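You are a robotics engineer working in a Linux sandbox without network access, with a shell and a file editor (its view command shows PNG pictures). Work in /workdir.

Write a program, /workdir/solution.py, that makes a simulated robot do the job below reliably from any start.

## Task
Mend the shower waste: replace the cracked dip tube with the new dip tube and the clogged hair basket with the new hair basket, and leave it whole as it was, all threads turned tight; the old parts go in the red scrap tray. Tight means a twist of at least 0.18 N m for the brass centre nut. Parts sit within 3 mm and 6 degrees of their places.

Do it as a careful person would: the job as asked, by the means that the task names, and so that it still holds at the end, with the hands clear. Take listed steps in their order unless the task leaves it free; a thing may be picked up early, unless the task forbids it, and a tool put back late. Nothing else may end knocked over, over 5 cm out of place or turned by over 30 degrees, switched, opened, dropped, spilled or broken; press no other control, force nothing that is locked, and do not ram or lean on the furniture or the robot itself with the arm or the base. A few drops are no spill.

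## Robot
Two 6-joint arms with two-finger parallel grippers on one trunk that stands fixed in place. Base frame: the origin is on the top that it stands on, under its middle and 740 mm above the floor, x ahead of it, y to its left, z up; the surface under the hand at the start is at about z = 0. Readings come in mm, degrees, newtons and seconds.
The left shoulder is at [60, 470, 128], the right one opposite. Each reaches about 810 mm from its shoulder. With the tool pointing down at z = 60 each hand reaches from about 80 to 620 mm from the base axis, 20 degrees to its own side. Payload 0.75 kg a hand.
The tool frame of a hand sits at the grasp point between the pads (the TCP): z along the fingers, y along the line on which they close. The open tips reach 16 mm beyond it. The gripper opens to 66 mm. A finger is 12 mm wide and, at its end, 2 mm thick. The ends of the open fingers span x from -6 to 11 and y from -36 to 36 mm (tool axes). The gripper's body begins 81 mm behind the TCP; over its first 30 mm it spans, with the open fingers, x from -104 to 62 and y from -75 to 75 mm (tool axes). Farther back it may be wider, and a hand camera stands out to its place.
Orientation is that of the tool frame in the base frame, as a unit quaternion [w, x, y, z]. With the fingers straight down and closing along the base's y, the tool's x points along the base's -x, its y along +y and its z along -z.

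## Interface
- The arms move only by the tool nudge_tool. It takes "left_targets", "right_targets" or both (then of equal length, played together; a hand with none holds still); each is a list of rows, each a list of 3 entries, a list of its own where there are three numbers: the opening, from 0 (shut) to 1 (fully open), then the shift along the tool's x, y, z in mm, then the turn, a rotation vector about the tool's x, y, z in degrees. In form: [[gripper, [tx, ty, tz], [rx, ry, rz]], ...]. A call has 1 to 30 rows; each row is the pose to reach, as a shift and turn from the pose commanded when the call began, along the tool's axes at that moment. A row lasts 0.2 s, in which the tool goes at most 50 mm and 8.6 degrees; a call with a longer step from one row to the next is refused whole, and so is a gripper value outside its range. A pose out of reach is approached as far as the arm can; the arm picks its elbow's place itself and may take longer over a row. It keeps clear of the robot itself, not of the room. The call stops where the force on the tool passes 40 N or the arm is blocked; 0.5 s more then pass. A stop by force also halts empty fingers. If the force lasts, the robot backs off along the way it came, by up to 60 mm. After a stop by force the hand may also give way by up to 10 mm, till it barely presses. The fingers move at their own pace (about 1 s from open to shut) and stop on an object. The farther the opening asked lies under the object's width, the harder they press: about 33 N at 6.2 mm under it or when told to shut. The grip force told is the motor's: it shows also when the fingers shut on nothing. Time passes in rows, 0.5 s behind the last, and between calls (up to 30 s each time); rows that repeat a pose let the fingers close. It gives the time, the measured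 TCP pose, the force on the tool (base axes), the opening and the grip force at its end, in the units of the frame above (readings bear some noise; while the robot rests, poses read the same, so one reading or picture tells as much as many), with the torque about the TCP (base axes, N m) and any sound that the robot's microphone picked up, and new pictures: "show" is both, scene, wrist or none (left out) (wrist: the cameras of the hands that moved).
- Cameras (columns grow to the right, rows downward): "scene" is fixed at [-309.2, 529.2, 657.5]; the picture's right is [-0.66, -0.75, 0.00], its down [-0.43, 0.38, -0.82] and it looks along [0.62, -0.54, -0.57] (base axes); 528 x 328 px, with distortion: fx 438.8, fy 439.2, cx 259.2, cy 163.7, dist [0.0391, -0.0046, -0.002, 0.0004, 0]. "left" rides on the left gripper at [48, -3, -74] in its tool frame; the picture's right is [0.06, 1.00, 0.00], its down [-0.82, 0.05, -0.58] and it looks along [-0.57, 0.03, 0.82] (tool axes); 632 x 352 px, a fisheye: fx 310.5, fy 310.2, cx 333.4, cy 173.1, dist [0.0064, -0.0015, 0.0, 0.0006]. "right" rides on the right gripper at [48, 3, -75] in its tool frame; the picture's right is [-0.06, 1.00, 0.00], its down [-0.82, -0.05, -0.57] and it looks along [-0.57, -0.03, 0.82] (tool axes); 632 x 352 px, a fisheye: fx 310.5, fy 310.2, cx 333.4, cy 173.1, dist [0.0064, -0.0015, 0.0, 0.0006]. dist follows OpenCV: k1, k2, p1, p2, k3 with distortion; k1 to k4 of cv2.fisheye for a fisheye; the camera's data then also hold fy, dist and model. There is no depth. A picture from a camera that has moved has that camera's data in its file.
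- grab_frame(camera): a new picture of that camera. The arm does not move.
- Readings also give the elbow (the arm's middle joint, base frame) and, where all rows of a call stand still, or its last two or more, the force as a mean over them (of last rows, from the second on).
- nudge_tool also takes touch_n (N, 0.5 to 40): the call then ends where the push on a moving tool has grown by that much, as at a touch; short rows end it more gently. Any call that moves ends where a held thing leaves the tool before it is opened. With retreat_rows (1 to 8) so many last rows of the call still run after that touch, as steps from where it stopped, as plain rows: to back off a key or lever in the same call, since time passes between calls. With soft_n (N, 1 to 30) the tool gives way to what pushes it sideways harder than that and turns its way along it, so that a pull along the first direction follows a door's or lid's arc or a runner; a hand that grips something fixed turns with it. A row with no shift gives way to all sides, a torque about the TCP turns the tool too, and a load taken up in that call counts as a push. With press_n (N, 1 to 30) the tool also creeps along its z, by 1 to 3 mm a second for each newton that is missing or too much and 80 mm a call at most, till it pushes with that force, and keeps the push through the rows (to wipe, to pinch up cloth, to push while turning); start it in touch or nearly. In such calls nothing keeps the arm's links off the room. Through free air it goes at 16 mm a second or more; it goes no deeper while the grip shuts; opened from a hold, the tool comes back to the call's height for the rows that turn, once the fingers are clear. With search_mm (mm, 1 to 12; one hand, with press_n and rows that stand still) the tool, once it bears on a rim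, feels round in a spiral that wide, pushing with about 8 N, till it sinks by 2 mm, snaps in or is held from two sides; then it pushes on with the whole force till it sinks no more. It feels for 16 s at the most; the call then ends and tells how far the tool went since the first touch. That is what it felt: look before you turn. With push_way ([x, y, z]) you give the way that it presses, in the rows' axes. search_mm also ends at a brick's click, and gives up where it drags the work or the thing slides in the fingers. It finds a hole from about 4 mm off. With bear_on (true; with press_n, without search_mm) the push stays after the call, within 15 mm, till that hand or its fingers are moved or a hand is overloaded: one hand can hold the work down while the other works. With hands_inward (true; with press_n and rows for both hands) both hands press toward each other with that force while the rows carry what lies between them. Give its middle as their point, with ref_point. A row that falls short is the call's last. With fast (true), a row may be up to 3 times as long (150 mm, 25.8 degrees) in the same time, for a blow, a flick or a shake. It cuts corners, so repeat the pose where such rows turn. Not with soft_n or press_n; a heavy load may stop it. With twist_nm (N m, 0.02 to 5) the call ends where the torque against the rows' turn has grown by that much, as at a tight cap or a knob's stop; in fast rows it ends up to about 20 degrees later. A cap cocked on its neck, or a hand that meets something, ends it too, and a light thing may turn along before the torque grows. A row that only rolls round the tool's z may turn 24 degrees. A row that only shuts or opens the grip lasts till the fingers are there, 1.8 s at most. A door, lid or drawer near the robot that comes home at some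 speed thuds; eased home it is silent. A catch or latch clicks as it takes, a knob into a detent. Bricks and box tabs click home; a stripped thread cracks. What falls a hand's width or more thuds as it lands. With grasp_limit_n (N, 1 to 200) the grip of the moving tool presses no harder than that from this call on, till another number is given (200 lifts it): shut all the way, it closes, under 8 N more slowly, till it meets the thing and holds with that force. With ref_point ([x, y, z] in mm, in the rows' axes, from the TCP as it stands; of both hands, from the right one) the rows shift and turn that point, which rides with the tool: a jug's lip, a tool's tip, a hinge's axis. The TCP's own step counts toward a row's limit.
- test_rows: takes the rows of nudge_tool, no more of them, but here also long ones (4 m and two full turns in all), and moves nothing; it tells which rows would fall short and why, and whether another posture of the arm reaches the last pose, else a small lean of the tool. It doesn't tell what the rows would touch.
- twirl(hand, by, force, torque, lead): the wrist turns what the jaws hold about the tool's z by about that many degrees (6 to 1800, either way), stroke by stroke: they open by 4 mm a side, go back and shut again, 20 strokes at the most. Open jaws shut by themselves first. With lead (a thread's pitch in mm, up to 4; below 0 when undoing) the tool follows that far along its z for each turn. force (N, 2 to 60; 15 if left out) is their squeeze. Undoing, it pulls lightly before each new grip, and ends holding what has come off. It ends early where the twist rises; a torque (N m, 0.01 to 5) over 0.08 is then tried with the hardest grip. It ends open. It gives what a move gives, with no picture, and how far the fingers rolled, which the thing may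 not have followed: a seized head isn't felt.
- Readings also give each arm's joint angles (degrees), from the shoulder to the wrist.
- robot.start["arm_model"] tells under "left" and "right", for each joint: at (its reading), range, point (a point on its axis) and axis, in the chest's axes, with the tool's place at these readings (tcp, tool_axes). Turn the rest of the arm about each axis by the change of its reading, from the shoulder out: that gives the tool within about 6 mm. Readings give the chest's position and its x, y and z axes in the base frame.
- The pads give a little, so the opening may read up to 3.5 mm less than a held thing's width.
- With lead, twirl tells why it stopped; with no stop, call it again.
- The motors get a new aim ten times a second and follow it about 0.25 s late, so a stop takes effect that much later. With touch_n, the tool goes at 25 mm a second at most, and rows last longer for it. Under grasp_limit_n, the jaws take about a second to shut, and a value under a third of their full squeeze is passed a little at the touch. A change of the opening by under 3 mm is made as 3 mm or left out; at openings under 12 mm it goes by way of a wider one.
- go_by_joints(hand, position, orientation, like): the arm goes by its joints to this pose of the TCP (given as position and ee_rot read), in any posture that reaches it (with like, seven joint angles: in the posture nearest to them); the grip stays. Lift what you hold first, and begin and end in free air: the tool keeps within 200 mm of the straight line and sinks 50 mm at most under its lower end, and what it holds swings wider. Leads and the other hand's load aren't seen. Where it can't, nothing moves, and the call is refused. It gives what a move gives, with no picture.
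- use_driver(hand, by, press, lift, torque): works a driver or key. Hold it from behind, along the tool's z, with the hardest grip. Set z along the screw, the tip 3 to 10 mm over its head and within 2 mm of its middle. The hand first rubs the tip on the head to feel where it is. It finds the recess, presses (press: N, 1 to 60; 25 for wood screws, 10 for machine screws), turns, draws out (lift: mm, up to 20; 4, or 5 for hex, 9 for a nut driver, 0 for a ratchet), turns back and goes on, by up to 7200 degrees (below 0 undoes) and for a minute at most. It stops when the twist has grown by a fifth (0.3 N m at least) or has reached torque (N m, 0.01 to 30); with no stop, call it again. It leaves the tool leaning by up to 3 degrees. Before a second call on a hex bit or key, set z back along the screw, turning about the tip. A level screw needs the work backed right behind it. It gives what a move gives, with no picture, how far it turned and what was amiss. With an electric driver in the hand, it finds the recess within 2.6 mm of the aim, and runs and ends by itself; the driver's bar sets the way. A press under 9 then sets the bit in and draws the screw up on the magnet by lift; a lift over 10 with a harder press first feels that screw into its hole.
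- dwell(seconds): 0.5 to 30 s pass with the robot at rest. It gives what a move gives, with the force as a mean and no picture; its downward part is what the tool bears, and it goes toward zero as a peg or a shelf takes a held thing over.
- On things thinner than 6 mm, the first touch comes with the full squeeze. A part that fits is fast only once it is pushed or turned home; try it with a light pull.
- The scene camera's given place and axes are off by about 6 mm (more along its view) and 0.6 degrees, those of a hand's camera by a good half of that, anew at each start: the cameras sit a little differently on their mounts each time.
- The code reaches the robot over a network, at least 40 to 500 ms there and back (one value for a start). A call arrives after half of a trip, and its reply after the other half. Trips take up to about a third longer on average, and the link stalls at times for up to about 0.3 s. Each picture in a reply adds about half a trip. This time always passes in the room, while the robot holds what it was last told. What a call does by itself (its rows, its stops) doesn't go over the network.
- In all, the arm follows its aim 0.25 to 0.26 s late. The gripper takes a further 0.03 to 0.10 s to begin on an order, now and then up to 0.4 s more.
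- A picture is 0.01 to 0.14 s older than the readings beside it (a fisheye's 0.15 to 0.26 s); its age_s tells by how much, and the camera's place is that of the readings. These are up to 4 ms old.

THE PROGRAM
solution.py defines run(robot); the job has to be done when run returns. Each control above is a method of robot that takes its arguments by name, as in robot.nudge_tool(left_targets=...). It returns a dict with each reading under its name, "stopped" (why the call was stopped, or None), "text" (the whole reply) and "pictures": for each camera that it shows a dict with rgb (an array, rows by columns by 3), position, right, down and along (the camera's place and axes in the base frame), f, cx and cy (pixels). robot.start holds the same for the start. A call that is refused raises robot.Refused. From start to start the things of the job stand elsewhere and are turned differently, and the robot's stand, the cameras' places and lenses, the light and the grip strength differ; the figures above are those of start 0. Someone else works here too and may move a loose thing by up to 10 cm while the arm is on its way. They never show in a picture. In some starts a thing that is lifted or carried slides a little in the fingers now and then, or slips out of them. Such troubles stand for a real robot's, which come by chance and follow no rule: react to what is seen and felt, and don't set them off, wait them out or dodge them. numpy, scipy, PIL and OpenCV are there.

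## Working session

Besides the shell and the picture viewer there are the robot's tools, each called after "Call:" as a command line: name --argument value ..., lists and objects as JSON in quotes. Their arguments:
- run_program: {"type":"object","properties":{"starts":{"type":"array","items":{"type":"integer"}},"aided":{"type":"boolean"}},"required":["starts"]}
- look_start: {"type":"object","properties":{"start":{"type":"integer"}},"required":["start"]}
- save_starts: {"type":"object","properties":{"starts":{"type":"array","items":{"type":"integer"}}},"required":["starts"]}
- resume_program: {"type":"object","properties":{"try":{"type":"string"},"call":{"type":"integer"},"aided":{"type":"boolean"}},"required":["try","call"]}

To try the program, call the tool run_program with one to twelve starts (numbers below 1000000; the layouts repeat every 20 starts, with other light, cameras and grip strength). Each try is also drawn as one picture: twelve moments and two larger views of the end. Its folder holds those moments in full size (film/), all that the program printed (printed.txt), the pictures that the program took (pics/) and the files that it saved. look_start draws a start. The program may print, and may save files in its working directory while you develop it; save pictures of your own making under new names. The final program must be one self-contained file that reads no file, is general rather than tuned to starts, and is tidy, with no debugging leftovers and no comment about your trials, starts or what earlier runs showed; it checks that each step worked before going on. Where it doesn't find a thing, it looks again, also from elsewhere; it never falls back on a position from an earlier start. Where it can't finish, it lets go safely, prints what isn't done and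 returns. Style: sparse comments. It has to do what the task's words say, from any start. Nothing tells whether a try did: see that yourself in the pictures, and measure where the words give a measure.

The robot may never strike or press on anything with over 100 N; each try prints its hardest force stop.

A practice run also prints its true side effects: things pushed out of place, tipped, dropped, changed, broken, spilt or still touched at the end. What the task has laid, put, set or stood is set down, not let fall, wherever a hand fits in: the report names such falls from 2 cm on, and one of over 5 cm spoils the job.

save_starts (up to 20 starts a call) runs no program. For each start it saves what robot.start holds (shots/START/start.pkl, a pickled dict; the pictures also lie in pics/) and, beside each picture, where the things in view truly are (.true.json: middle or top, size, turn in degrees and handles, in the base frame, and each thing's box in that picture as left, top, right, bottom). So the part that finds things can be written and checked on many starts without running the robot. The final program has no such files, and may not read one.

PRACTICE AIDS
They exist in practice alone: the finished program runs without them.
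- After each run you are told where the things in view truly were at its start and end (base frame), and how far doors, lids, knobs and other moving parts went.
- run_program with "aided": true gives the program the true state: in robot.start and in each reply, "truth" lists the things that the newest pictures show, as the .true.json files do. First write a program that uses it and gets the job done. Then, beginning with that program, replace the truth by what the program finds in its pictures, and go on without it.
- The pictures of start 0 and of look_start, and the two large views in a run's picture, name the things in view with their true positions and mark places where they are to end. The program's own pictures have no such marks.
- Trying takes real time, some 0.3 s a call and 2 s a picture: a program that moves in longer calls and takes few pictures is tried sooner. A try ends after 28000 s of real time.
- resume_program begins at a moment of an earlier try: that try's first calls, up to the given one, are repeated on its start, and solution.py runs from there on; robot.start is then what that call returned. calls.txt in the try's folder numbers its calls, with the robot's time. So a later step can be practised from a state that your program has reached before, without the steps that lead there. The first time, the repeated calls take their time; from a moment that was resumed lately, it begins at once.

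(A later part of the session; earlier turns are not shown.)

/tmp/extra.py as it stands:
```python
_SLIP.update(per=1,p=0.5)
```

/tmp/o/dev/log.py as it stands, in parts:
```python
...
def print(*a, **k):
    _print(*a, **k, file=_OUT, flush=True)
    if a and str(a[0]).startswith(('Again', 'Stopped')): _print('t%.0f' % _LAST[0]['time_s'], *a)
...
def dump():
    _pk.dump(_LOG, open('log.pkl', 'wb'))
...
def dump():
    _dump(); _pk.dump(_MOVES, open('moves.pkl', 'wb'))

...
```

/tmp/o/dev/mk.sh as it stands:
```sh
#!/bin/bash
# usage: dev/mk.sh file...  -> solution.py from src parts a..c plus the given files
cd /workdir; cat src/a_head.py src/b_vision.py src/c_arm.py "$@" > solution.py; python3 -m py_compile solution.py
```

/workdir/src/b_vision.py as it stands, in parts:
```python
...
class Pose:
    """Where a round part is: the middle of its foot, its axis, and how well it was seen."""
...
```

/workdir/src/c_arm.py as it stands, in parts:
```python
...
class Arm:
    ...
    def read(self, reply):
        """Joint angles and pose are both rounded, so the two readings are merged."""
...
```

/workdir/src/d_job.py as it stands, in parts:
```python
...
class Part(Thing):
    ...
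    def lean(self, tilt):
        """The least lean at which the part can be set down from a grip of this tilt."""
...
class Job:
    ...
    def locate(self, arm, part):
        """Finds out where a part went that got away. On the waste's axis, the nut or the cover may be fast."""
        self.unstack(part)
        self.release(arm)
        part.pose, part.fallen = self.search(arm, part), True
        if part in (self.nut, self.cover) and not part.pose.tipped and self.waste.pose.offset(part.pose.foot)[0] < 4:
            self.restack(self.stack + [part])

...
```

```bash
cd /workdir && cat src/b_vision.py
```

```text
class Shape:
    """A round part: edges (radius, height, +1 if lighter inside, -1 if outside, else 0), solids (r0, r1, z0, z1),
    further rims (radius, height) that show when it is tipped, and the directions in which its axis may come to lie."""

    def __init__(self, edges, solids, rims=(), rests=(), walls=False):
        self.edges, self.solids, self.rims, self.rests, self.walls = edges, solids, rims, rests, walls
        self.radius = max(s[1] for s in solids)
        self.height = max(s[3] for s in solids)

    def carrying(self, other, z, seen=True):
        edges = [(r, h + z, s) for r, h, s in other.edges] if seen else []
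        return Shape(self.edges + edges, self.solids + [(a, b, c + z, d + z) for a, b, c, d in other.solids])

    def all_round(self):
        return Shape([(r, z, 0) for r, z, *_ in (*self.edges, *self.rims)], self.solids, walls=True)

    def extent(self, pose):
        """The heights of its lowest and its highest point."""
        heights = [pose.at(z)[2] + r * norm(pose.axis[:2]) * side for _, r, *ends in self.solids for z in ends for side in (1, -1)]
        return min(heights), max(heights)

    def gap(self, pose, points):
        q = (points - pose.foot) @ swing(UP, pose.axis)
        r, z = np.hypot(q[:, 0], q[:, 1]), q[:, 2]
        return min(np.max([r0 - r, r - r1, z0 - z, z - z1], axis=0).min() for r0, r1, z0, z1 in self.solids)


BODY = Shape([(66, 74.5, 0), (66, 68.6, 0), (54.4, 0, 0)],
             [(50.2, 66, 68.6, 74.5), (50.2, 54.4, 0, 68.6), (0, 54.4, 0, 4), (0, 4, 4, 89)])
TUBE = Shape([(49.5, 37, 1), (24, 48, 1), (20.3, 48, -1)], [(20.3, 49.5, 34, 37), (20.3, 24, 0, 48)],
             [(49.5, 34), (24, 0), (20.3, 0)], directions((0, 12, 24, 38, 53, 158, 168, 180), 10))
BASKET = Shape([(24.5, 30, 0), (16.7, 30, -1), (8, 30, 1), (4.3, 30, -1), (18.9, 0, 0)],
               [(16.7, 24.5, 21, 30), (16.7, 18.9, 0, 21), (4.3, 8, 0, 30)], [(24.5, 21)], directions((0, 25, 50, 75, 100, 130, 155, 180), 25))
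OLD_BASKET = Shape([(24.5, 30, 0), (16.7, 30, -1), (24.5, 21, 0)], [(0, 24.5, 21, 30), (0, 18.9, 0, 21)],
                   [(18.9, 0), (8, 30)], BASKET.rests)
NUT = Shape([(13.4, 14, 0), (13.4, 3, 0)], [(0, 13.4, 3, 14), (0, 8, 0, 3)], (), directions(range(0, 101, 20), 20))
BOSS = Shape([(8, 0, 0)], NUT.solids)
COVER = Shape([(58, 27.1, 0), (58, 7.7, 0), (10.8, 45.3, 0)],
              [(0, 58, 25.8, 27.1), (0, 30, 27, 30), (46, 58, 7.7, 9), (46, 49, 0, 7.7), (0, 10.8, 27, 45.3)],
              [(46, 0)], directions((0, 13, 26, 45, 60, 75, 90, 159, 180), 13))
SHUT = BODY.carrying(COVER, 67)
STAND = Shape([(32, 38, 0), (24.4, 38, -1), (32, 4, 0)], [(24.4, 32, 0, 38)])
SNAG = Shape([], [(0, 8, -40, 3)])
POST = Shape([], [(0, 51, 0, 45), (0, 38, 45, 95), (0, 20, 95, 600)])

CELL = 4
CELLS = np.dstack(np.mgrid[-160:600:CELL, -600:600:CELL]).astype(float)


class Pose:
    """Where a round part is: the middle of its foot, its axis, and how well it was seen."""

    def __init__(self, foot, axis=UP, score=0.0, seen=0.0):
        self.foot, self.axis, self.score, self.seen = np.array(foot, float), unit(axis), score, seen
        self.tipped = angle(axis, UP) > 6

    def at(self, height):
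        return self.foot + self.axis * height

    def raised(self, height):
        return Pose(self.at(height), self.axis)

    def offset(self, point):
        """How far a point lies beside the axis, and how far along it."""
        along = float((point - self.foot) @ self.axis)
        return norm(point - self.at(along)), along


def leaning(yaw, lean):
    return Pose(0 * UP, -down(yaw, lean)[:, 2])


def hidden(points, eye, shape, pose, margin=-0.3):
    """Which points the shape's solids hide from the eye."""
    axes = swing(UP, pose.axis)
    p, e = (points - pose.foot) @ axes, (eye - pose.foot) @ axes
    d = e - p
    dz = np.where(abs(d[:, 2]) < 1e-6, 1e-6, d[:, 2])
    nearest = -(p[:, :2] * d[:, :2]).sum(1) / np.maximum((d[:, :2] ** 2).sum(1), 1e-9)
    out = np.zeros(len(p), bool)
    for r0, r1, z0, z1 in shape.solids:
        t = np.clip(np.sort([(z0 - margin - p[:, 2]) / dz, (z1 + margin - p[:, 2]) / dz], axis=0), 0, 1)
        r = [np.linalg.norm(p[:, :2] + d[:, :2] * k[:, None], axis=1) for k in (t[0], t[1], np.clip(nearest, *t))]
        out |= (t[1] > t[0]) & (r[2] < r1 + margin) & (np.maximum(r[0], r[1]) > r0 - margin)
    return out


def circle(pose, radius, height):
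    a = np.linspace(0, 2 * np.pi, 60)
    return pose.foot + np.column_stack([radius * np.cos(a), radius * np.sin(a), np.full(60, height)]) @ swing(UP, pose.axis).T


def tiles(spread):
    """Covers a wide area with squares: their middles and how far each reaches."""
    n = max(0, int(np.ceil((spread - 30) / 50)))
    middles = np.mgrid[-n:n + 1, -n:n + 1, 0:1].reshape(3, -1).T * 50.0
    return [(middle, 26 if n else spread) for middle in middles if norm(middle) < spread + 30]


def tints(lab):
    return lab[..., 1:] / (lab[..., :1] + 16)


def sample(image, uv):
    flat = uv.reshape(-1, uv.shape[-2], 2).astype(np.float32)
    out = cv2.remap(image, flat[..., 0], flat[..., 1], cv2.INTER_LINEAR, borderMode=cv2.BORDER_REPLICATE)
    return out.reshape(uv.shape[:-1] + image.shape[2:])


class View:
    """A picture of a hand camera, taken from eye; the columns of axes are its right, down and forward."""

    def __init__(self, picture, eye, axes):
        self.rgb, self.eye, self.axes = picture['rgb'], eye, axes
        self.fx, self.fy, self.cx, self.cy = (float(picture[k]) for k in ('f', 'fy', 'cx', 'cy'))
        self.dist = [float(k) for k in picture['dist']]
        self.free = np.ones(self.rgb.shape[:2], np.uint8)
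        self.free[:3] = self.free[-3:] = self.free[:, :3] = self.free[:, -3:] = 0
        lab = cv2.cvtColor(self.rgb.astype(np.float32) / 255, cv2.COLOR_RGB2Lab)
        self.lab = np.dstack([cv2.GaussianBlur(lab[..., k], (0, 0), s) for k, s in enumerate((0.7, 1.0, 1.0))])

    def pixels(self, q):
        x, y, z = np.moveaxis(q, -1, 0)
        r = np.sqrt(x * x + y * y) + 1e-9
        t = np.minimum(np.arctan2(r, z), 1.5)
        k, t2 = self.dist, t * t
        scale = t * (1 + t2 * (k[0] + t2 * (k[1] + t2 * (k[2] + t2 * k[3])))) / r
        return np.stack([x * scale * self.fx + self.cx, y * scale * self.fy + self.cy], axis=-1)

    def project(self, points):
        return self.pixels((points - self.eye) @ self.axes)

    def index(self, uv):
        h, w = self.free.shape
        return np.clip(uv[..., 1] + 0.5, 0, h - 1).astype(int), np.clip(uv[..., 0] + 0.5, 0, w - 1).astype(int)

    def block(self, outline):
        cv2.fillPoly(self.free, [np.round(self.project(outline)).astype(np.int32)], 0)

    def hide(self, shape, pose):
        rims = np.vstack([circle(pose, r + 2, z) for _, r, *heights in shape.solids for z in heights])
        cv2.fillConvexPoly(self.free, cv2.convexHull(np.round(self.project(rims)).astype(np.int32)), 0)

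    @lru_cache(maxsize=2)
    def edge_maps(self, blur):
        """Edge strength for 16 directions: either way, and getting darker along the direction."""
        gx, gy = (cv2.Sobel(self.lab, cv2.CV_32F, k, 1 - k, scale=0.25) for k in (1, 0))
        total = (gx * gx + gy * gy).sum(2) + 1e-3
        disc = cv2.getStructuringElement(cv2.MORPH_ELLIPSE, (2 * blur + 1, 2 * blur + 1))
        maps = np.zeros((32,) + self.free.shape, np.uint8)
        for k in range(8):
            g = gx * float(np.cos(k * np.pi / 8)) + gy * float(np.sin(k * np.pi / 8))
            power = (g * g).sum(2)
            strength = (255 * power / (power + 16) * (power / total) ** 2).astype(np.uint8)
            for slot, part in ((k, strength), (16 + k, strength * (g[..., 0] < 0)), (24 + k, strength * (g[..., 0] > 0))):
                maps[slot] = np.where(self.free, cv2.GaussianBlur(cv2.dilate(part, disc), (0, 0), 0.5 * blur), 64)
            maps[8 + k] = maps[k]
        return maps

    def outline(self, shape, pose, others=(), pitch=3.0):
        """Unhidden points of the shape's edges in its own axes, with their normals in the picture and their signs."""
        axes, scale = swing(UP, pose.axis), self.fx / norm(pose.at(shape.height / 2) - self.eye)
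        points, tangents, signs = [], [], []
        for r, z, sign in shape.edges:
            a = np.linspace(0, 2 * np.pi, int(np.clip(2 * np.pi * r * scale / pitch, 10, 450 / pitch)), endpoint=False)
            points.append(np.column_stack([r * np.cos(a), r * np.sin(a), np.full(len(a), z)]))
            tangents.append(np.column_stack([-np.sin(a), np.cos(a), 0 * a]))
            signs.append(np.full(len(a), sign))
        eye = (self.eye - pose.foot) @ axes
        for _, r, z0, z1 in shape.solids * shape.walls:
            z = np.arange(z0 + 1, z1, pitch / scale)
            for side in (1, -1):
                way = bearing(eye) + side * np.degrees(np.arccos(r / max(r, norm(eye[:2]))))
                points.append(r * heading(way) + z[:, None] * UP)
                tangents.append(np.tile(UP, (len(z), 1)))
                signs.append(np.zeros(len(z), int))
        points, tangents, signs = np.vstack(points), np.vstack(tangents), np.concatenate(signs)
        world = pose.foot + points @ axes.T
        keep = ~hidden(world, self.eye, shape, pose)
        for other, where in others:
            keep &= ~hidden(world, self.eye, other, where, 1.5)
        t = self.project(world + 0.1 * tangents @ axes.T) - self.project(world)
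        normals = np.column_stack([-t[:, 1], t[:, 0]]) / np.maximum(np.linalg.norm(t, axis=1), 1e-9)[:, None]
        return points[keep], normals[keep], signs[keep]

    def candidates(self, shape, pose, spread, depth, others=(), count=3):
        """The best matches of the outline on a grid of places round the pose."""
        points, normals, signs = self.outline(shape, pose, others, 7.0)
        if len(points) < 8:
            return []
        ray = pose.at(shape.height) - self.eye
        blur = 2 if spread * self.fx / norm(ray) > 20 else 1
        step = norm(ray) / self.fx * (blur + 1)
        n, m = int(np.ceil(spread / step)), int(np.ceil(depth / (step * norm(ray) / shape.radius / 1.5)))
        grid = np.mgrid[-n:n + 1, -n:n + 1, -m:m + 1].reshape(3, -1).T * [step, step, depth / max(m, 1)]
        shifts = grid * [1, 1, 0] + grid[:, 2:] * ray / max(abs(ray[2]), 0.5 * norm(ray))
        sector = np.round(np.arctan2(normals[:, 1], normals[:, 0]) / (np.pi / 8)).astype(int)
        slot = np.where(signs == 0, sector % 16, 16 + (sector + 8 * (signs < 0)) % 16)
        arms = pose.foot + points @ swing(UP, pose.axis).T - self.eye
        q, dq = ((self.axes.T @ v.T).astype(np.float32) for v in (arms, shifts))
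        rows, cols = self.index(self.pixels(np.moveaxis(q[:, None] + dq[..., None], 0, -1)))
        scores = self.edge_maps(blur)[slot, rows, cols].mean(1)
        found = []
        for _ in range(count):
            k = scores.argmax()
            found.append(Pose(pose.foot + shifts[k], pose.axis, float(scores[k])))
            scores[(abs(grid - grid[k]) <= [1.5 * step, 1.5 * step, 1.01 * depth / max(m, 1)]).all(1)] = 0
        return found

    def snap(self, uv, normals, signs, span):
        """How far along its normal the likeliest edge lies from each point, and its strength from 0 to 1."""
        s = np.arange(-span - 1.5, span + 1.6, 0.5)
        lab = sample(self.lab, uv[:, None] + normals[:, None] * s[:, None])
        g, s = lab[:, 4:] - lab[:, :-4], s[2:-2]
        size = np.linalg.norm(g, axis=2) * (g[..., 0] * signs[:, None] <= 0)
        left, mid, right = size[:, :-2], size[:, 1:-1], size[:, 2:]
        worth = mid / (mid + 8) * (mid >= left) * (mid >= right) * np.exp(-0.5 * (s[1:-1] / span) ** 2)
        i, k = np.arange(len(uv)), worth.argmax(1)
        a, b, c = left[i, k], mid[i, k], right[i, k]
        fine = 0.25 * (c - a) / np.maximum(2 * b - a - c, 1e-3)
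        return s[1:-1][k] + np.clip(fine, -0.25, 0.25), b * b / (b * b + 9) * (worth[i, k] > 0)

    def refine(self, shape, pose, prior, lean, depth, others=(), spans=(5, 4, 3, 2.5, 2, 1.5, 1.5)):
        """Draws the outline onto the picture's edges; lean and depth tell how far the prior may be off."""
        foot, axis, half = pose.foot, pose.axis, shape.height
        for span in spans:
            points, normals, signs = self.outline(shape, Pose(foot, axis), others)
            total, axes = len(points), swing(UP, axis)
            arms = (points - UP * half) @ axes.T
            world = foot + axis * half + arms
            keep = self.free[self.index(self.project(world))] > 0
            if keep.sum() < 15:
                return Pose(foot, axis)
            arms, world, normals, signs = arms[keep], world[keep], normals[keep], signs[keep]
            uv = self.project(world)
            gap, strength = self.snap(uv, normals, signs, span)
            pull = np.column_stack([((self.project(world + 0.1 * e) - uv) * normals).sum(1) * 10 for e in np.eye(3)])
            jacobian = np.column_stack([pull, np.cross(arms, pull) @ axes[:, :2] * np.pi / 180])
            stiff = np.array([1e-3, 1e-3, 4 / depth ** 2, 4 / lean ** 2, 4 / lean ** 2])
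            back = np.r_[prior.at(half) - foot - axis * half, turn_of(swing(axis, prior.axis)) @ axes[:, :2]]
            x = np.zeros(5)
            for width in (span, span / 2, span / 3, span / 3):
                w = strength / (1 + ((gap - jacobian @ x) / width) ** 2) ** 2
                x = np.linalg.solve(jacobian.T @ (jacobian * w[:, None]) + np.diag(stiff), jacobian.T @ (w * gap) + stiff * back)
            top = foot + axis * half + x[:3]
            axis = turn(axes[:, :2] @ x[3:]) @ axis
            foot = top - axis * half
        hits = strength * np.exp(-0.5 * ((gap - jacobian @ x) / 0.7) ** 2)
        return Pose(foot, axis, float(hits.sum() / (len(hits) + 8)), len(hits) / total)

    def fit(self, shape, prior, spread=12.0, depth=8.0, lean=3.0, others=()):
        """The best pose of the shape within about spread of the prior."""
        found = [pose for shift, reach in tiles(spread)
                 for pose in self.candidates(shape, Pose(prior.foot + shift, prior.axis), reach, depth, others)]
        found = sorted(found, key=lambda p: -p.score)[:4 + int(spread / 50)] + [prior]
        fits = [self.refine(shape, p, prior, lean, depth, others) for p in found]
        return max(fits, key=lambda p: p.score * min(1, p.seen / 0.4))

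    def guesses(self, thing, middle, spread, depth, others):
        """Likely poses of a thing that may be tipped, the best first."""
        shape = thing.shape.all_round()
        found = [pose for shift, reach in tiles(spread) for axis in thing.shape.rests
                 for pose in self.candidates(shape, Pose(middle + shift - axis * shape.height / 2, axis), reach, depth, (), 1)]
        found = sorted((p for p in found if shape.extent(p)[0] > -15), key=lambda p: -p.score)[:500]
        found = sorted(found, key=lambda p: -p.score * self.share(shape, p, thing.tint) * self.bare(shape, p, others))[:16]
        fits = [self.refine(shape, p, p, 20, 15, others) for p in found]
        return sorted(fits, key=lambda p: -self.merit(thing, p) * self.bare(shape, p, others))

    def bare(self, shape, pose, others):
        """Less than 1 where the others would hide most of the shape."""
        return min(1, 2 * len(self.outline(shape, pose, others, 7.0)[0]) / (len(self.outline(shape, pose, (), 7.0)[0]) + 1))

    def support(self, shape, pose):
        """Above 0 where the picture bears out the shape's edges as they are, below 0 where it does not."""
        points, normals, signs = self.outline(shape, pose)
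        if not len(points):
            return 0.0
        gap, strength = self.snap(self.project(pose.foot + points @ swing(UP, pose.axis).T), normals, signs, 1.5)
        return float((strength * (abs(gap) < 1.2) - 0.16).sum())

    def share(self, shape, pose, tint):
        """How much of the part shows this colour, regardless of brightness; glare counts little against it."""
        if tint is None:
            return 1.0
        points = np.vstack([circle(pose, r - 1.5, z) for _, r, z0, z1 in shape.solids for z in (z0 + 1, z1 - 1)])
        at = self.index(self.project(points))
        lab = self.lab[at][self.free[at] > 0]
        match = np.linalg.norm(tints(lab) - tint, axis=1) < 0.13 + 0.25 * norm(tint)
        return float(match.sum() / (np.where(match | (lab[:, 0] < 88), 1, 0.3).sum() + 1))

    def merit(self, thing, pose):
        return pose.score * min(1, pose.seen / 0.3) * min(1, self.share(thing.shape, pose, thing.tint) / 0.5)

    def ground(self, z):
        """The colours that the picture shows on a level plane, cell by cell, with weights that favour a steep view."""
        points = np.dstack([CELLS, np.full(CELLS.shape[:2], z)])
        at, rays = self.index(self.project(points)), points - self.eye
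        rays /= np.linalg.norm(rays, axis=2)[..., None]
        return self.lab[at], self.free[at] * (rays[..., 2] < -0.4) * (rays @ self.axes[:, 2] > 0.55) * rays[..., 2] ** 6


def distance(point):
    return np.linalg.norm(CELLS - point[:2], axis=2)


def find_tray(views, last=None):
    """The red tray's middle and the bearing of its long side, or None."""
    votes, weights = np.zeros((2,) + CELLS.shape[:2], np.float32)
    for view in views:
        lab, weight = view.ground(14)
        red = (tints(lab)[..., 0] > 0.35) & (lab[..., 1] > 0.7 * lab[..., 2])
        weight *= red | (lab[..., 0] > 20)
        votes += weight * np.where(red, 1, -0.7)
        weights += weight
    votes /= np.maximum(weights, 1e-6)
    best, found = 300, None
    for way in np.arange(-90, 90, 3.0) + (last[1] if last else 0):
        inside = (abs(np.mgrid[-40:41, -40:41].transpose(1, 2, 0) * CELL @ turn(way * UP)[:2, :2]) < [122, 102]).all(2)
        score = cv2.filter2D(votes, -1, inside.astype(np.float32), borderType=cv2.BORDER_CONSTANT)
        if last:
            score -= 0.5 * (distance(last[0]) + 2 * abs(way - last[1]))
        if score.max() > best:
            best, found = score.max(), (np.r_[CELLS.reshape(-1, 2)[score.argmax()], 4], way)
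    return found


def find_room(views):
    """For each cell, how far the bare table top reaches round it; the top's colour is taken beside the robot's post."""
    labs, weights = (np.array(a) for a in zip(*(view.ground(0) for view in views)))
    weights *= labs[..., 0] > 18
    tint = tints(labs)
    top = np.median(tint[(weights > 0) & (abs(abs(CELLS) - [0, 210]) < [50, 120]).all(2)], axis=0)
    bare = (weights * np.where(np.linalg.norm(tint - top, axis=3) < 0.08, 1, -1)).sum(0) > 0
    bare = cv2.medianBlur(bare.astype(np.uint8), 5)
    return cv2.distanceTransform(np.pad(bare, 1), cv2.DIST_L2, 5)[1:-1, 1:-1] * CELL


FINGER = np.array([[-8.74, 0, -25], [-1.86, 0, 16.6], [8.63, 0, 16.6], [16.0, 6.6, -12]])
FINGER_SHADOW = np.array([[-19, -1, -75], [-10, -1, -25], [-2.8, -1, 17.6], [9.6, -1, 17.6], [17, 6, -10], [23, 12, -30],
                          [27, 30, -38], [27, 70, -40], [-5, 70, -75]])


def finger_points(outline, width, side, steps):
    points = np.vstack([a + (b - a) * t[:, None] for a, b, t in zip(outline, outline[1:], steps)])
    return (points + [0, width / 2, 0]) * [1, side, 1]


def camera_mount(picture, position, axes, width):
    """The camera's place and axes in the tool frame, from the outline of the open fingers."""
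    given = Rotation.from_matrix(np.column_stack([picture[k] for k in ('right', 'down', 'along')])).as_matrix()
    view = View(picture, (picture['position'] - position) @ axes, axes.T @ given)
    steps = [np.linspace(0, 0.95, 16), np.linspace(0.2, 0.8, 8), np.linspace(0.1, 1, 16)]
    ends = [np.vstack([finger_points(FINGER, width, s, [t + d for t in steps]) for s in (1, -1)]) for d in (0, 0.01)]
    q, ahead = ((p - view.eye) @ view.axes for p in ends)

    def seen(x, points=q):
        return view.pixels((points - x[:3]) @ turn(x[3:]))

    t = seen(np.zeros(6), ahead) - seen(np.zeros(6))
    normals = np.column_stack([t[:, 1], -t[:, 0]]) / np.linalg.norm(t, axis=1)[:, None] * np.repeat([1, -1], 40)[:, None]
    light = np.log(cv2.GaussianBlur(view.rgb.max(2).astype(np.float32), (0, 0), 0.7) + 10)
    grid = np.mgrid[-7:7.1:0.7, -7:7.1:0.7, -21:21.1:1.5].reshape(3, -1).T
    uv = view.pixels(q - grid[:, None])
    contrast = np.clip(sample(light, uv + 2.5 * normals) - sample(light, uv - 2.5 * normals), -0.6, 0.6)
    x = np.r_[grid[contrast.mean(1).argmax()], 0, 0, 0]
    stiff = np.array([0.01, 0.01, 0.01, 3, 3, 3])
    for span in (5, 3, 2, 1.5, 1.5):
        uv = seen(x)
        gap, strength = view.snap(uv, normals, np.full(len(uv), -1), span)
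        jacobian = np.column_stack([((seen(x + 0.01 * e) - uv) * normals).sum(1) * 100 for e in np.eye(6)])
        w = strength / (1 + (2 * gap / span) ** 2)
        x += np.linalg.solve(jacobian.T @ (jacobian * w[:, None]) + np.diag(stiff), jacobian.T @ (w * gap) - stiff * x)
    return view.eye + view.axes @ x[:3], view.axes @ turn(x[3:])


def mask_fingers(view, position, axes, width):
    steps = [np.linspace(0, 1, 6)] * len(FINGER_SHADOW)
    for side in (1, -1):
        view.block(position + finger_points(FINGER_SHADOW, width, side, steps) @ axes.T)
```

```bash
cd /workdir && cat dev/t_case.py dev/log.py dev/slip.py; nproc
```

```text
import sys,io,contextlib
exec(open('/workdir/dev/show.py').read().split("if __name__")[0])
exec(open('/workdir/src/d_job.py').read())
near,wide=pickle.load(open('dev/cases.pkl','rb'))
_A=Arm; Arm=lambda *a:None; J=Job(None); Arm=_A
def setup(c):
    J.restack([getattr(J,n) for n in c['stack']]); J.waste.pose=Pose(c['waste'])
    return next(p for p in J.parts if p.name==c['name']),[(J.waste.shape,J.waste.pose)]
def pick(a): return [int(x) for x in a.split(',')] if ',' in a else list(range(200))[slice(*[int(y) if y else None for y in a.split(':')])]
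if __name__=='__main__' and sys.argv[1]=='near':
    for k in pick(sys.argv[2]):
        if k>=len(near): break
        c=near[k]; part,others=setup(c); DEBUG=[]; t0=time.time()
        m,p=part.made_out([view_of(e) for e in c['views']],c['middle'],others)
        if p: pickle.dump((p.foot,p.axis),open('/tmp/pose%d.pkl'%k,'wb'))
        off=norm(c['middle']-c['truth']['centre'])
        if p is None: print(k,c['name'],'None','off %.0f'%off); continue
        alt=max([d for d in DEBUG if angle(d[1].axis,p.axis)>30 or norm(d[1].foot-p.foot)>15],key=lambda d:d[0],default=None)
        e=p.at(part.shape.height/2)-c['truth']['centre']; ok=abs(angle(p.axis,UP)-c['truth']['tilt'])<7 and norm(e)<15
        print('%2d %-14s true %3d off %3.0f | %s %.2f tilt %3.0f err %s | alt %s  %.0fs'%(k,c['name'],c['truth']['tilt'],off,'ok ' if ok else 'BAD',m,angle(p.axis,UP),e.round(),alt and '%.2f tilt %.0f'%(alt[0],angle(alt[1].axis,UP)),time.time()-t0),flush=True)
if __name__=='__main__' and sys.argv[1]=='wide':
    sel=[k for k,c in enumerate(wide) if c['name']=='nut' or c['truth']['tilt']>5 or norm((c['truth']['centre']-c['waste'])[:2])<80] if sys.argv[2]!='all' else range(len(wide))
    for k in sel[int(sys.argv[3])::2]:
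        c=wide[k]; part,others=setup(c); t0=time.time(); v=view_of(c['view']); T=np.array(c['truth']['centre'],float); h=part.shape.height/2
        up=v.fit(part.shape,Pose(c['point']*[1,1,0]+2*UP),170,8,4)
        G=v.guesses(part,c['point'],150,45,others)
        def tag(p):
            d=p.at(h)-T; ray=unit(T-v.eye); return '%.2f%s'%(v.merit(part,p),'*' if norm(d)<28 else '~' if norm(np.cross(d,ray))<22 else ' ')
        print('%2d %-7s %-14s tilt %3d r %3.0f z %2.0f d %3.0f | up %s | %s | %.0fs'%(k,c['src'],c['name'],c['truth']['tilt'],norm((T-c['waste'])[:2]),T[2],norm((T-c['point'])[:2]),tag(up),' '.join(tag(g) for g in G[:6]),time.time()-t0),flush=True)

if __name__=='__main__' and sys.argv[1]=='grip':
    import types
    R=types.SimpleNamespace(start=pickle.load(open('shots/0/start.pkl','rb'))); arms={n:Arm(R,n) for n in ('left','right')}
    J.tray=(np.array([900,900,4.]),0)
    for k in pick(sys.argv[2]):
        c=near[k]; part,others=setup(c)
        for q in J.parts: q.pose=Pose([900,900,0])
        part.pose=Pose(*pickle.load(open('/tmp/pose%d.pkl'%k,'rb'))); arm=arms[c['views'][0]['hand']]; t0=time.time()
        print(k,c['name'],c['truth']['tilt'],'r %.0f'%J.waste.pose.offset(part.middle())[0],end=': ')
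        try: J.choose_grip(arm,part,arm.toward(part.pose.foot),arm.slant(part.pose.foot*[1,1,0]+(CLEAR+40)*UP),[])
        except Retry as e: print(e)


import pickle as _pk, time as _tm
np.set_printoptions(precision=1, suppress=True, linewidth=200)
_LOG = []
_OUT = open('dev.txt', 'w'); _print = print
def print(*a, **k):
    _print(*a, **k, file=_OUT, flush=True)
    if a and str(a[0]).startswith(('Again', 'Stopped')): _print('t%.0f' % _LAST[0]['time_s'], *a)
_look = Arm.look
def _logged(self):
    v = _look(self)
    d = self.reply
    _LOG.append(dict(t=d['time_s'], hand=self.name, picture=d['pictures'][self.name], eye=v.eye, axes=v.axes, free=np.packbits(v.free), position=self.position, tool=self.axes, width=self.width, truth=d.get('truth'), fits=[]))
    v.entry = _LOG[-1]
    return v
Arm.look = _logged
_fit = View.fit
def _fitted(self, shape, prior, *a, **k):
    p = _fit(self, shape, prior, *a, **k)
    if hasattr(self, 'entry'): self.entry['fits'].append((shape.edges, shape.solids, p.foot, p.axis, p.score, p.seen, prior.foot, self.eye, self.axes))
    return p
View.fit = _fitted
def dump():
    _pk.dump(_LOG, open('log.pkl', 'wb'))
def tr(arm, *names):
    for t in arm.reply.get('truth', []):
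        if 'centre' in t and any(n in t['name'] for n in names): print('     T', t['name'], t['centre'], 'yaw', t['yaw'], 'tilt', t['tilt'], t['foot_top_z'])
def say(arm, tag=''):
    d = arm.reply
    x = [l for l in d['text'].split('\n') if not l.startswith(('time_s', 'left_', 'right_', 'chest', 'left joints', 'right joints', 'truth'))]
    print(f"{d['time_s']:.0f} {arm.name[0]} {tag}", arm.position, 'F', d[arm.name + '_force'], 'Tz', d[arm.name + '_wrist_torque'][2], 'w', arm.width, d['stopped'] or '', *x)
def save(job, name):
    def plain(x):
        if isinstance(x, Pose): return ('Pose', x.foot, x.axis)
        if isinstance(x, (Thing, Arm)): return ('ref', next(k for k, v in vars(job).items() if v is x))
        if isinstance(x, list): return [plain(y) for y in x]
        return x
    st = {k: plain(getattr(job, k)) for k in ('stack', 'tray', 'room', 'worker', 'helper', 'filled')}
    for k, v in vars(job).items():
        if isinstance(v, Thing): st[k + '.pose'] = plain(v.pose)
    for k in ('left', 'right'):
        for a in ('offsets', 'eye', 'gaze', 'lead', 'grip', 'load', 'hold'): st[k + '.' + a] = plain(getattr(getattr(job, k), a))
    _pk.dump((st, job.left.robot.start['arm_model']), open(name, 'wb'))
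    print('[%s call %d]' % (name, _CALLS[0]))
def load(robot, path):
    st, model = _pk.load(open(path, 'rb'))
    global camera_mount
    camera_mount = lambda *a: (None, None)
    robot.start.setdefault('pictures', {}).update(left=None, right=None)
    robot.start['arm_model'] = model
    job = Job(robot)
    def rich(x):
        if isinstance(x, tuple) and isinstance(x[0], str): return Pose(*x[1:]) if x[0] == 'Pose' else getattr(job, x[1])
        return [rich(y) for y in x] if isinstance(x, list) else x
    for k, v in st.items():
        o, _, a = k.rpartition('.'); setattr(getattr(job, o) if o else job, a, rich(v))
    for a in job.arms: a.read(robot.start)
    job.restack(job.stack)
    return job
_CALLS = [-2]
_read = Arm.read
_LAST = [None]
def _counted(self, reply):
    if reply is not _LAST[0] and reply['time_s'] > 0 and reply is not getattr(self, 'reply', None):
        _CALLS[0] = max(_CALLS[0], 0) + 1
        x = [l for l in reply['text'].split('\n') if not l.startswith(('time_s', 'left_', 'right_', 'chest', 'left joints', 'right joints', 'truth', 'stops so far')) and l.strip()]
        if x: print('  !', _CALLS[0], reply['time_s'], self.name, ' | '.join(x)[:200])
    _LAST[0] = reply
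    return _read(self, reply)
Arm.read = _counted
def _trace(cls, name):
    f = getattr(cls, name)
    def g(self, *a, **k):
        tag = ' '.join(getattr(x, 'name', '') for x in a if hasattr(x, 'name'))
        print('%d t%.0f %s %s' % (_CALLS[0], _LAST[0]['time_s'], name, tag))
        return f(self, *a, **k)
    setattr(cls, name, g)
for _n in 'search examine pick_up locate take park insert hold_down open_cover undo_nut scrap fit_spare do_up_nut close_cover leave'.split():
    if hasattr(Job, _n): _trace(Job, _n)
_MOVES = []
_send = Arm.send
def _sent(self, aims, **k):
    q0 = self.joints
    r = _send(self, aims, **k)
    _MOVES.append((self.name, r['time_s'], q0, self.solve(*aims[-1], self.joints - self.offsets) + self.offsets, self.joints, self.position))
    return r
Arm.send = _sent
_dump = dump
def dump():
    _dump(); _pk.dump(_MOVES, open('moves.pkl', 'wb'))

_RESUME = None
_steps = Job.steps
def _saving(self):
    def wrap(k, f):
        def g():
            if k and not (_RESUME and k == _RESUME[1]): save(self, 's%d.pkl' % k)
            try: return f()
            finally: dump()
        return g
    return [(n, wrap(k, f)) for k, (n, f) in enumerate(_steps(self))][_RESUME[1] if _RESUME else 0:_STOP]
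Job.steps = _saving
_STOP = None
def resume(path, k):
    global _RESUME, Job
    _RESUME = path, k
    real = Job
    def fake(robot):
        global Job
        Job = real
        return load(robot, '/workdir/runs/%s/s%d.pkl' % (path, k))
    Job = fake

_leave = Job.leave
def _left(self):
    try: _leave(self)
    finally: dump()
Job.leave = _left
TRUE = {'cover': 'chrome waste cover', 'nut': 'brass centre nut', 'clogged basket': 'clogged hair basket', 'cracked tube': 'cracked dip tube', 'new tube': 'new dip tube', 'new basket': 'new hair basket'}

# forced slips
import random as _rnd
_SLIP = dict(n={}, due=None, rng=None, per=1, p=1.0, mean=5.0)
_take = Job.take
def _taken(self, arm, part, *a, **k):
    r = _take(self, arm, part, *a, **k)
    arm_slip(arm, part)
    return r
def arm_slip(arm, part):
    if _SLIP['rng'] is None: _SLIP['rng'] = _rnd.Random(int(abs(arm.position[0]) * 1000))
    n = _SLIP['n'].get(part.name, 0)
    _SLIP['due'] = None
    if n < _SLIP['per'] and _SLIP['rng'].random() < _SLIP['p']:
        _SLIP.update(due=min(14, _SLIP['rng'].expovariate(1 / _SLIP['mean'])), z=arm.position[2] + (30 if part.name == 'cover' else 15), t=None)
Job.take = _taken
_lift_out = Job.lift_out
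def _lifted(self, arm, part):
    if part is self.nut: arm_slip(arm, part)
    return _lift_out(self, arm, part)
Job.lift_out = _lifted
_send2 = Arm.send
def _slipping(self, aims, **k):
    S = _SLIP
    if self.load and S['due'] is not None:
        if S['t'] is None and self.position[2] > S['z']: S['t'] = self.reply['time_s']
        if S['t'] is not None:
            row = int((S['t'] + S['due'] - self.reply['time_s']) / 0.2)
            if row < len(aims) - 1 and self.load not in _JOB[0].stack:
                row = max(row, 0); S['due'] = None
                S['n'][self.load.name] = S['n'].get(self.load.name, 0) + 1
                aims = aims[:row + 4]
                p, a = aims[0]
                rows = [[0.0 if i < row else min(1, (self.load.pinch(self.slope).width + 12) / 66), ((q - p) @ a).tolist(), turn_of(a.T @ b).tolist()] for i, (q, b) in enumerate(aims[1:])]
                self.read(self.robot.nudge_tool(**{self.name + '_targets': (rows + rows[-1:] * 2)[:30]}))
                print('  SLIP', self.load.name, self.held().foot)
                self.move.__func__(self, self.position + 25 * UP) if False else None
                self.reply['stopped'] = 'slip'; self.forced = True
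                return self.reply
    return _send2(self, aims, **k)
Arm.send = _slipping
_move = Arm.move
def _moved(self, *a, **k):
    load = self.load
    self.forced = False
    r = _move(self, *a, **k)
    if self.forced and self.load:
        self.load = None; load.pose = self.held()
        raise Lost(self, load)
    return r
Arm.move = _moved
_rest = Arm.rest
def _rested(self, *a, **k):
    if getattr(self, 'forced', False) and self.load: self.grip = min(1, (self.load.pinch(self.slope).width + 12) / 66)
    return _rest(self, *a, **k)
Arm.rest = _rested
_JOB = [None]
_init = Job.__init__
def _inited(self, robot):
    _init(self, robot); _JOB[0] = self
Job.__init__ = _inited
def true_of(arm, part):
    return next((t for t in arm.reply.get('truth', []) if 'centre' in t and t['name'] == TRUE[part.name]), None)
2
```

```bash
cd /workdir && time python3 dev/t_case.py near 86,138,198,263,278,135,161,188,239,245 2>&1 | tail -40
```

```text
86 cover          true 180 off   8 | ok  0.59 tilt 177 err [11. -2. -2.] | alt 0.33 tilt 12  26s
138 cover          true 180 off  10 | ok  0.63 tilt 178 err [-6. -0. -2.] | alt 0.35 tilt 12  31s
198 cover          true  26 off  11 | ok  0.56 tilt  26 err [ 4.  0. -0.] | alt 0.38 tilt 154  24s
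263 cover          true  61 off   4 | ok  0.52 tilt  59 err [-1. -1. -0.] | alt 0.27 tilt 49  27s
278 cover          true  12 off   4 | ok  0.57 tilt  11 err [-1. -2. -1.] | alt None  18s
135 cover          true   0 off   3 | ok  0.62 tilt   0 err [ 1. -1.  0.] | alt 0.40 tilt 179  29s
161 cover          true   0 off   3 | ok  0.59 tilt   0 err [-3. -2. -1.] | alt 0.40 tilt 179  32s
188 cover          true   0 off   5 | ok  0.64 tilt   1 err [-4. -1. -0.] | alt 0.42 tilt 179  31s
239 cover          true   0 off   5 | ok  0.64 tilt   1 err [ 4.  5. -1.] | alt None  30s
245 cover          true   0 off   4 | ok  0.68 tilt   1 err [-3. -2.  0.] | alt None  30s
real	4m38.360s
user	3m53.189s
sys	0m38.525s
```

```bash
cd /workdir && time python3 dev/t_case.py grip 86,138,263,198,135 2>&1 | tail; python3 - <<'E'
import sys
sys.argv=['x','none']
exec(open('/workdir/dev/t_case.py').read())
for p in J.parts: print(p.name,[p.lean(t) for t in (0,5,10,20,30,40,-10,90,150,160,170,180,-170,-160,-150)])
E
```

```text
86 cover 180 r 198: grip cost 24.2 way 64 slope 135 lean -80 tool 44 room 6.7
138 cover 180 r 163: grip cost 25.0 way 307 slope 140 lean -85 tool 39 room 5.9
263 cover 61 r 89: grip cost -10.1 way -19 slope -5 lean 0 tool 54 room 31.3
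198 cover 26 r 144: grip cost -14.6 way 352 slope 0 lean 0 tool 26 room 5.7
135 cover 0 r 354: grip cost -18.0 way 0 slope 0 lean 0 tool 0 room 127.3
cracked tube [0, 0, 0, 0, 0, -10, 0, -60, -120, -130, -140, -150, 140, 130, 120]
clogged basket [0, 0, 0, 0, 0, -10, 0, -60, -120, -130, -140, -150, 140, 130, 120]
nut [0, 0, 0, 0, 0, 0, 0, -50, -105, -115, -125, -135, 140, 130, 120]
cover [0, 0, 0, 0, 0, 0, 0, -35, -95, -105, -115, -125, 120, 110, 100]
new tube [0, 0, 0, 0, 0, 0, 0, -35, -95, -105, -115, -125, 125, 115, 105]
new basket [0, 0, 0, 0, 0, 0, 0, -35, -100, -110, -120, -130, 135, 125, 115]
real	0m4.727s
user	0m3.489s
sys	0m0.717s
```

```bash
cd /workdir && grep -n "pkl call\|SLIP\|Again\|Stopped" runs/050_start43/dev.txt | head -20; grep -n "pkl call\|SLIP\|Again\|Stopped" runs/050_start42/dev.txt | head; sed -n 1,70p runs/050_start43/dev.txt | cut -c1-160
```

```text
2:[s1.pkl call 42]
12:  SLIP cover [183.3 134.6 107.8]
19:Again: the cover got away.
20:[s1.pkl call 108]
25:Again: the cover could not be gripped.
26:[s1.pkl call 121]
31:Again: the cover could not be gripped.
32:[s1.pkl call 134]
37:Again: the cover could not be gripped.
38:[s1.pkl call 149]
55:Again: the cover could not be gripped.
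56:[s1.pkl call 182]
61:Again: the cover could not be gripped.
62:[s1.pkl call 198]
67:Again: the cover could not be gripped.
68:[s1.pkl call 214]
73:Again: the cover could not be gripped.
74:Stopped, as the cover could not be gripped. Not done: take off the cover, undo the nut, scrap the clogged basket, scrap the cracked tube, fit the new tube, fit the new basket, tighten the nut, put on the cover.
2:[s1.pkl call 42]
13:  SLIP cover [ 168.7 -170.4  106.7]
25:Stopped, as the cover was not found. Not done: take off the cover, undo the nut, scrap the clogged basket, scrap the cracked tube, fit the new tube, fit the new basket, tighten the nut, put on the cover.
survey 0.62 [5, 4]
[s1.pkl call 42]
42 t106 open_cover 
46 t116 hold_down right
ledge 60.2 75.3
57 t138 take left cover
pull 6 [-0.  0. -0.] [ 0.4  0.4 -0.2]
  ! 68 155.4 left heard: pop
pull 10 [ 2.2 -3.  11.8] [ 0.4  0.4 -0.1]
72 t167 park left
spot [ 68. 200.   0.] 124.0 [  0.  40. -40.  80. -80.]
  SLIP cover [183.3 134.6 107.8]
75 t172 locate left cover
78 t176 search left cover
80 t181 examine left cover
examined 0.34 (array([ 86. , 130.3,  20.5]), 10)
94 t219 examine left cover
examined 0.51 (array([ 92.7, 138.5,  34.7]), 1)
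Again: the cover got away.
[s1.pkl call 108]
108 t268 open_cover 
108 t268 pick_up left cover
grip cost -18.0 way 0 slope 0 lean 0 tool 0 room 73.5
111 t276 take left cover
Again: the cover could not be gripped.
[s1.pkl call 121]
121 t292 open_cover 
121 t292 pick_up left cover
grip cost -17.5 way 45 slope 0 lean 0 tool 0 room 71.4
123 t295 take left cover
Again: the cover could not be gripped.
[s1.pkl call 134]
134 t315 open_cover 
134 t315 pick_up left cover
grip cost -17.5 way 315 slope 0 lean 0 tool 0 room 67.7
138 t322 take left cover
Again: the cover could not be gripped.
[s1.pkl call 149]
149 t342 open_cover 
149 t342 pick_up left cover
149 t342 search left cover
152 t348 examine left cover
  ! 153 358.8 left left hand out of reach, approached as far as the arm can: row 8 (row 8: the arm would meet the robot's body; short by 12.0 mm and 4.0 degrees
  ! 154 359.9 left left hand out of reach, approached as far as the arm can: row 1 (row 1: the arm would meet the robot's body; short by 19.0 mm and 5.0 degrees
  ! 155 361.0 left left hand out of reach, approached as far as the arm can: row 1 (row 1: the arm would meet the robot's body; short by 16.0 mm and 5.0 degrees
  ! 157 364.5 left left hand out of reach, approached as far as the arm can: row 7 (row 7: the arm would meet the robot's body; short by 5.0 mm and 4.0 degrees)
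  ! 158 365.6 left left hand out of reach, approached as far as the arm can: row 1 (row 1: the arm would meet the robot's body; short by 8.0 mm and 6.0 degrees)
  ! 159 366.6 left left hand out of reach, approached as far as the arm can: row 1 (row 1: the arm would meet the robot's body; short by 8.0 mm and 6.0 degrees)
  ! 161 369.0 left left hand out of reach, approached as far as the arm can: row 1 (row 1: the arm would meet the robot's body; short by 10.0 mm and 4.0 degrees
  ! 162 370.1 left left hand out of reach, approached as far as the arm can: row 1 (row 1: the arm would meet the robot's body; short by 17.0 mm and 3.0 degrees
  ! 163 371.2 left left hand out of reach, approached as far as the arm can: row 1 (row 1: the arm would meet the robot's body; short by 16.0 mm and 3.0 degrees
examined 0.0 None
grip cost -17.1 way 270 slope 0 lean 0 tool 0 room 102.9
171 t398 take left cover
Again: the cover could not be gripped.
[s1.pkl call 182]
182 t420 open_cover 
182 t420 pick_up left cover
grip cost -16.6 way 225 slope 0 lean 0 tool 0 room 85.1
186 t431 take left cover
Again: the cover could not be gripped.
[s1.pkl call 198]
198 t456 open_cover 
198 t456 pick_up left cover
grip cost -14.2 way 90 slope -10 lean 0 tool 10 room 89.0
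203 t469 take left cover
Again: the cover could not be gripped.
[s1.pkl call 214]
214 t491 open_cover 
214 t491 pick_up left cover
```

```bash
cd /workdir && cat > dev/relost.py <<'E'
def relost(hand, name, at):
    real = Job.attempt
    def first(self, step):
        Job.attempt = real
        arm, part = getattr(self, hand), getattr(self, name)
        part.pose = Pose(at); arm.grip = 0.6
        try: self.locate(arm, part)
        finally: dump()
        return real(self, step)
    Job.attempt = first
E
echo "resume('050_start43', 1); _STOP=2; relost('left','cover',[183,134,107])" > /tmp/extra.py; dev/mk.sh src/d_job.py dev/log.py dev/relost.py /tmp/extra.py; sed -n 70,82p runs/050_start43/calls.txt | cut -c1-200
```

```text
70 159.0 s nudge_tool
71 162.8 s nudge_tool
72 167.1 s nudge_tool
73 168.6 s nudge_tool
74 171.0 s nudge_tool
75 172.1 s nudge_tool
76 173.4 s nudge_tool
77 174.4 s nudge_tool
78 176.0 s nudge_tool
79 180.1 s nudge_tool
80 181.2 s nudge_tool
81 186.2 s nudge_tool
82 187.8 s nudge_tool
```

Call:
resume_program --try "050_start43" --call 75 --aided true

```text
start 43: the program crashed; ended at 172 s after 0 calls; force stops 0; side effects: none; picture: runs/051_start43/film.png
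truly, at the start (base frame, mm): shower waste body middle [335.0, 52.0, 45.0], turned -131.0 degrees; new dip tube middle [387.0, 342.0, 29.0], turned 111.0 degrees; new hair basket middle [250.0, 266.0, 21.0], turned -90.0 degrees; chrome waste cover middle [327.0, 59.0, 90.0], turned -131.0 degrees; cracked dip tube middle [327.0, 59.0, 42.0], turned -131.0 degrees; clogged hair basket middle [327.0, 59.0, 60.0], turned -131.0 degrees; red scrap tray top [283.0, -230.0, 4.0], turned -113.0 degrees; waste spares tray middle [320.0, 306.0, 19.0], turned -90.0 degrees; red scrap tray middle [283.0, -230.0, 14.0], turned -113.0 degrees; shower waste leaflet middle [576.0, 117.0, 133.0], turned -91.0 degrees; thread tape reel middle [462.0, 607.0, 23.0], turned -90.0 degrees; thread tape reel middle [460.0, 610.0, 8.0], turned -90.0 degrees
truly, at the end (base frame, mm): 
Traceback (most recent call last):
  File "solution.py", line 1580, in <module>
    resume('050_start43', 1); _STOP=2; relost('left','cover',[183,134,107])
                                       ~~~~~~^^^^^^^^^^^^^^^^^^^^^^^^^^^^^^
  File "solution.py", line 1571, in relost
    real = Job.attempt
           ^^^^^^^^^^^
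AttributeError: 'function' object has no attribute 'attempt'
```

```bash
cd /workdir && echo "relost('left','cover',[183,134,107]); resume('050_start43', 1); _STOP=2" > /tmp/extra.py; sed -i 's/Job.attempt = real/type(self).attempt = real/' dev/relost.py; dev/mk.sh src/d_job.py dev/log.py dev/relost.py /tmp/extra.py
```

```text
(no output)
```

Call:
resume_program --try "050_start43" --call 75 --aided true

```text
start 43: the program ran to its end; ended at 944 s after 165 calls; force stops 0; side effects: none; picture: runs/052_start43/film.png
truly, at the start (base frame, mm): shower waste body middle [335.0, 52.0, 45.0], turned -131.0 degrees; new dip tube middle [387.0, 342.0, 29.0], turned 111.0 degrees; new hair basket middle [250.0, 266.0, 21.0], turned -90.0 degrees; chrome waste cover middle [327.0, 59.0, 90.0], turned -131.0 degrees; cracked dip tube middle [327.0, 59.0, 42.0], turned -131.0 degrees; clogged hair basket middle [327.0, 59.0, 60.0], turned -131.0 degrees; red scrap tray top [283.0, -230.0, 4.0], turned -113.0 degrees; waste spares tray middle [320.0, 306.0, 19.0], turned -90.0 degrees; red scrap tray middle [283.0, -230.0, 14.0], turned -113.0 degrees; shower waste leaflet middle [576.0, 117.0, 133.0], turned -91.0 degrees; thread tape reel middle [462.0, 607.0, 23.0], turned -90.0 degrees; thread tape reel middle [460.0, 610.0, 8.0], turned -90.0 degrees
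truly, at the end (base frame, mm): shower waste body middle [335.0, 52.0, 45.0], turned -131.0 degrees; new dip tube middle [387.0, 342.0, 29.0], turned 111.0 degrees; new hair basket middle [250.0, 266.0, 21.0], turned -90.0 degrees; brass centre nut middle [327.0, 59.0, 83.0], turned -131.0 degrees; chrome waste cover middle [67.0, 204.0, 23.0], turned -128.0 degrees; cracked dip tube middle [327.0, 59.0, 42.0], turned -131.0 degrees; clogged hair basket middle [327.0, 59.0, 60.0], turned -131.0 degrees; red scrap tray top [283.0, -230.0, 4.0], turned -113.0 degrees; red scrap tray middle [283.0, -230.0, 14.0], turned -113.0 degrees; waste spares tray middle [320.0, 306.0, 19.0], turned -90.0 degrees; tap grease tub middle [480.0, -510.0, 20.0], turned -110.0 degrees
```

```bash
cd /workdir && cut -c1-190 runs/052_start43/dev.txt; cat runs/052_start43/printed.txt
```

```text
1 t172 locate left cover
4 t176 search left cover
6 t181 examine left cover
examined 0.56 (array([ 93. , 139.1,  21.8]), 177)
20 t235 open_cover 
20 t235 pick_up left cover
grip cost 22.4 way 271 slope 130 lean -75 tool 48 room 30.1
23 t242 take left cover
34 t263 park left
spot [ 68. 200.   0.] 124.0 [  0. -40.]
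43 t284 examine left cover
examined 0.25 (array([ 29.9, 197.1,  20.5]), 167)
     T chrome waste cover [14.0, 192.0, 23.0] yaw -128.0 tilt 0 [0.0, 45.0]
51 t308 search left cover
61 t351 examine left cover
examined 0.25 (array([280.1, 420.8,  96.3]), 74)
     T chrome waste cover [14.0, 192.0, 23.0] yaw -128.0 tilt 0 [0.0, 45.0]
67 t397 examine left cover
examined 0.22 (array([357.5, 336.9,  57.1]), 73)
     T chrome waste cover [14.0, 192.0, 23.0] yaw -128.0 tilt 0 [0.0, 45.0]
75 t466 examine left cover
  ! 79 508.1 left left hand out of reach, approached as far as the arm can: row 6 (row 6: joint 1 at its end (1 is at the shoulder); short by 3.0 mm and 3.0 degrees)
  ! 80 509.4 left left hand out of reach, approached as far as the arm can: row 2 (row 2: joint 1 at its end (1 is at the shoulder); short by 3.0 mm and 3.0 degrees)
  ! 82 511.9 left left hand out of reach, approached as far as the arm can: row 2 (row 2: joint 1 at its end (1 is at the shoulder); short by 4.0 mm and 3.0 degrees)
examined 0.22 (array([-143.7,  422.4,   89.5]), 91)
     T chrome waste cover [14.0, 192.0, 23.0] yaw -128.0 tilt 0 [0.0, 45.0]
  ! 88 553.8 left left hand out of reach, approached as far as the arm can: row 15 (row 15: joint 1 at its end (1 is at the shoulder); short by 7.0 mm and 0.0 degrees)
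  ! 89 554.9 left left hand out of reach, approached as far as the arm can: row 1 (row 1: joint 1 at its end (1 is at the shoulder); short by 17.0 mm and 0.0 degrees)
90 t556 examine left cover
  ! 91 587.7 left left hand out of reach, approached as far as the arm can: row 4 (row 4: joint 1 at its end (1 is at the shoulder); short by 3.0 mm and 3.0 degrees)
  ! 93 591.7 left left hand out of reach, approached as far as the arm can: row 4 (row 4: joint 1 at its end (1 is at the shoulder); short by 5.0 mm and 6.0 degrees)
  ! 95 593.9 left left hand out of reach, approached as far as the arm can: row 1 (row 1: joint 1 at its end (1 is at the shoulder); short by 22.0 mm and 2.0 degrees)
  ! 96 595.0 left left hand out of reach, approached as far as the arm can: row 1 (row 1: joint 1 at its end (1 is at the shoulder); short by 19.0 mm and 1.0 degrees)
  ! 98 597.3 left left hand out of reach, approached as far as the arm can: row 1 (row 1: joint 1 at its end (1 is at the shoulder); short by 5.0 mm and 3.0 degrees)
  ! 99 598.4 left left hand out of reach, approached as far as the arm can: row 1 (row 1: joint 1 at its end (1 is at the shoulder); short by 5.0 mm and 3.0 degrees)
examined 0.51 (array([-150.7,  491.6,   55.2]), 74)
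     T chrome waste cover [14.0, 192.0, 23.0] yaw -128.0 tilt 0 [0.0, 45.0]
100 t600 pick_up left cover
  ! 101 616.4 left left hand out of reach, approached as far as the arm can: row 3 (row 3: joint 1 at its end (1 is at the shoulder); short by 6.0 mm and 6.0 degrees)
  ! 103 619.5 left left hand out of reach, approached as far as the arm can: row 3 (row 3: joint 1 at its end (1 is at the shoulder); short by 5.0 mm and 6.0 degrees)
104 t621 search left cover
  ! 105 622.2 left left hand out of reach, approached as far as the arm can: row 2 (row 2: joint 1 at its end (1 is at the shoulder); short by 4.0 mm and 3.0 degrees)
  ! 106 623.4 left left hand out of reach, approached as far as the arm can: row 2 (row 2: joint 1 at its end (1 is at the shoulder); short by 4.0 mm and 3.0 degrees)
  ! 108 656.7 left left hand out of reach, approached as far as the arm can: row 6 (row 6: joint 1 at its end (1 is at the shoulder); short by 7.0 mm and 2.0 degrees)
  ! 109 658.2 left left hand out of reach, approached as far as the arm can: row 3 (row 3: joint 1 at its end (1 is at the shoulder); short by 12.0 mm and 4.0 degrees)
112 t693 examine left cover
examined 0.19 (array([-78.8, 345.4,  94.5]), 91)
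     T chrome waste cover [14.0, 192.0, 23.0] yaw -128.0 tilt 0 [0.0, 45.0]
118 t739 examine left cover
examined 0.28 (array([-107.2,  338.7,   53.5]), 74)
     T chrome waste cover [14.0, 192.0, 23.0] yaw -128.0 tilt 0 [0.0, 45.0]
  ! 125 808.5 left left hand out of reach, approached as far as the arm can: row 4 (row 4: joint 1 at its end (1 is at the shoulder); short by 5.0 mm and 1.0 degrees)
  ! 126 809.5 left left hand out of reach, approached as far as the arm can: row 1 (row 1: joint 1 at its end (1 is at the shoulder); short by 23.0 mm and 4.0 degrees)
129 t845 examine left cover
examined 0.6 (array([ 15.6, 189.8,  23.1]), 0)
     T chrome waste cover [14.0, 192.0, 23.0] yaw -128.0 tilt 0 [0.0, 45.0]
grip cost -18.0 way 0 slope 0 lean 0 tool 0 room 76.6
144 t904 take left cover
155 t922 park left
spot [ 68. 200.   0.] 124.0 [  0.  40. -40.  80. -80.]
164 t939 leave 
```

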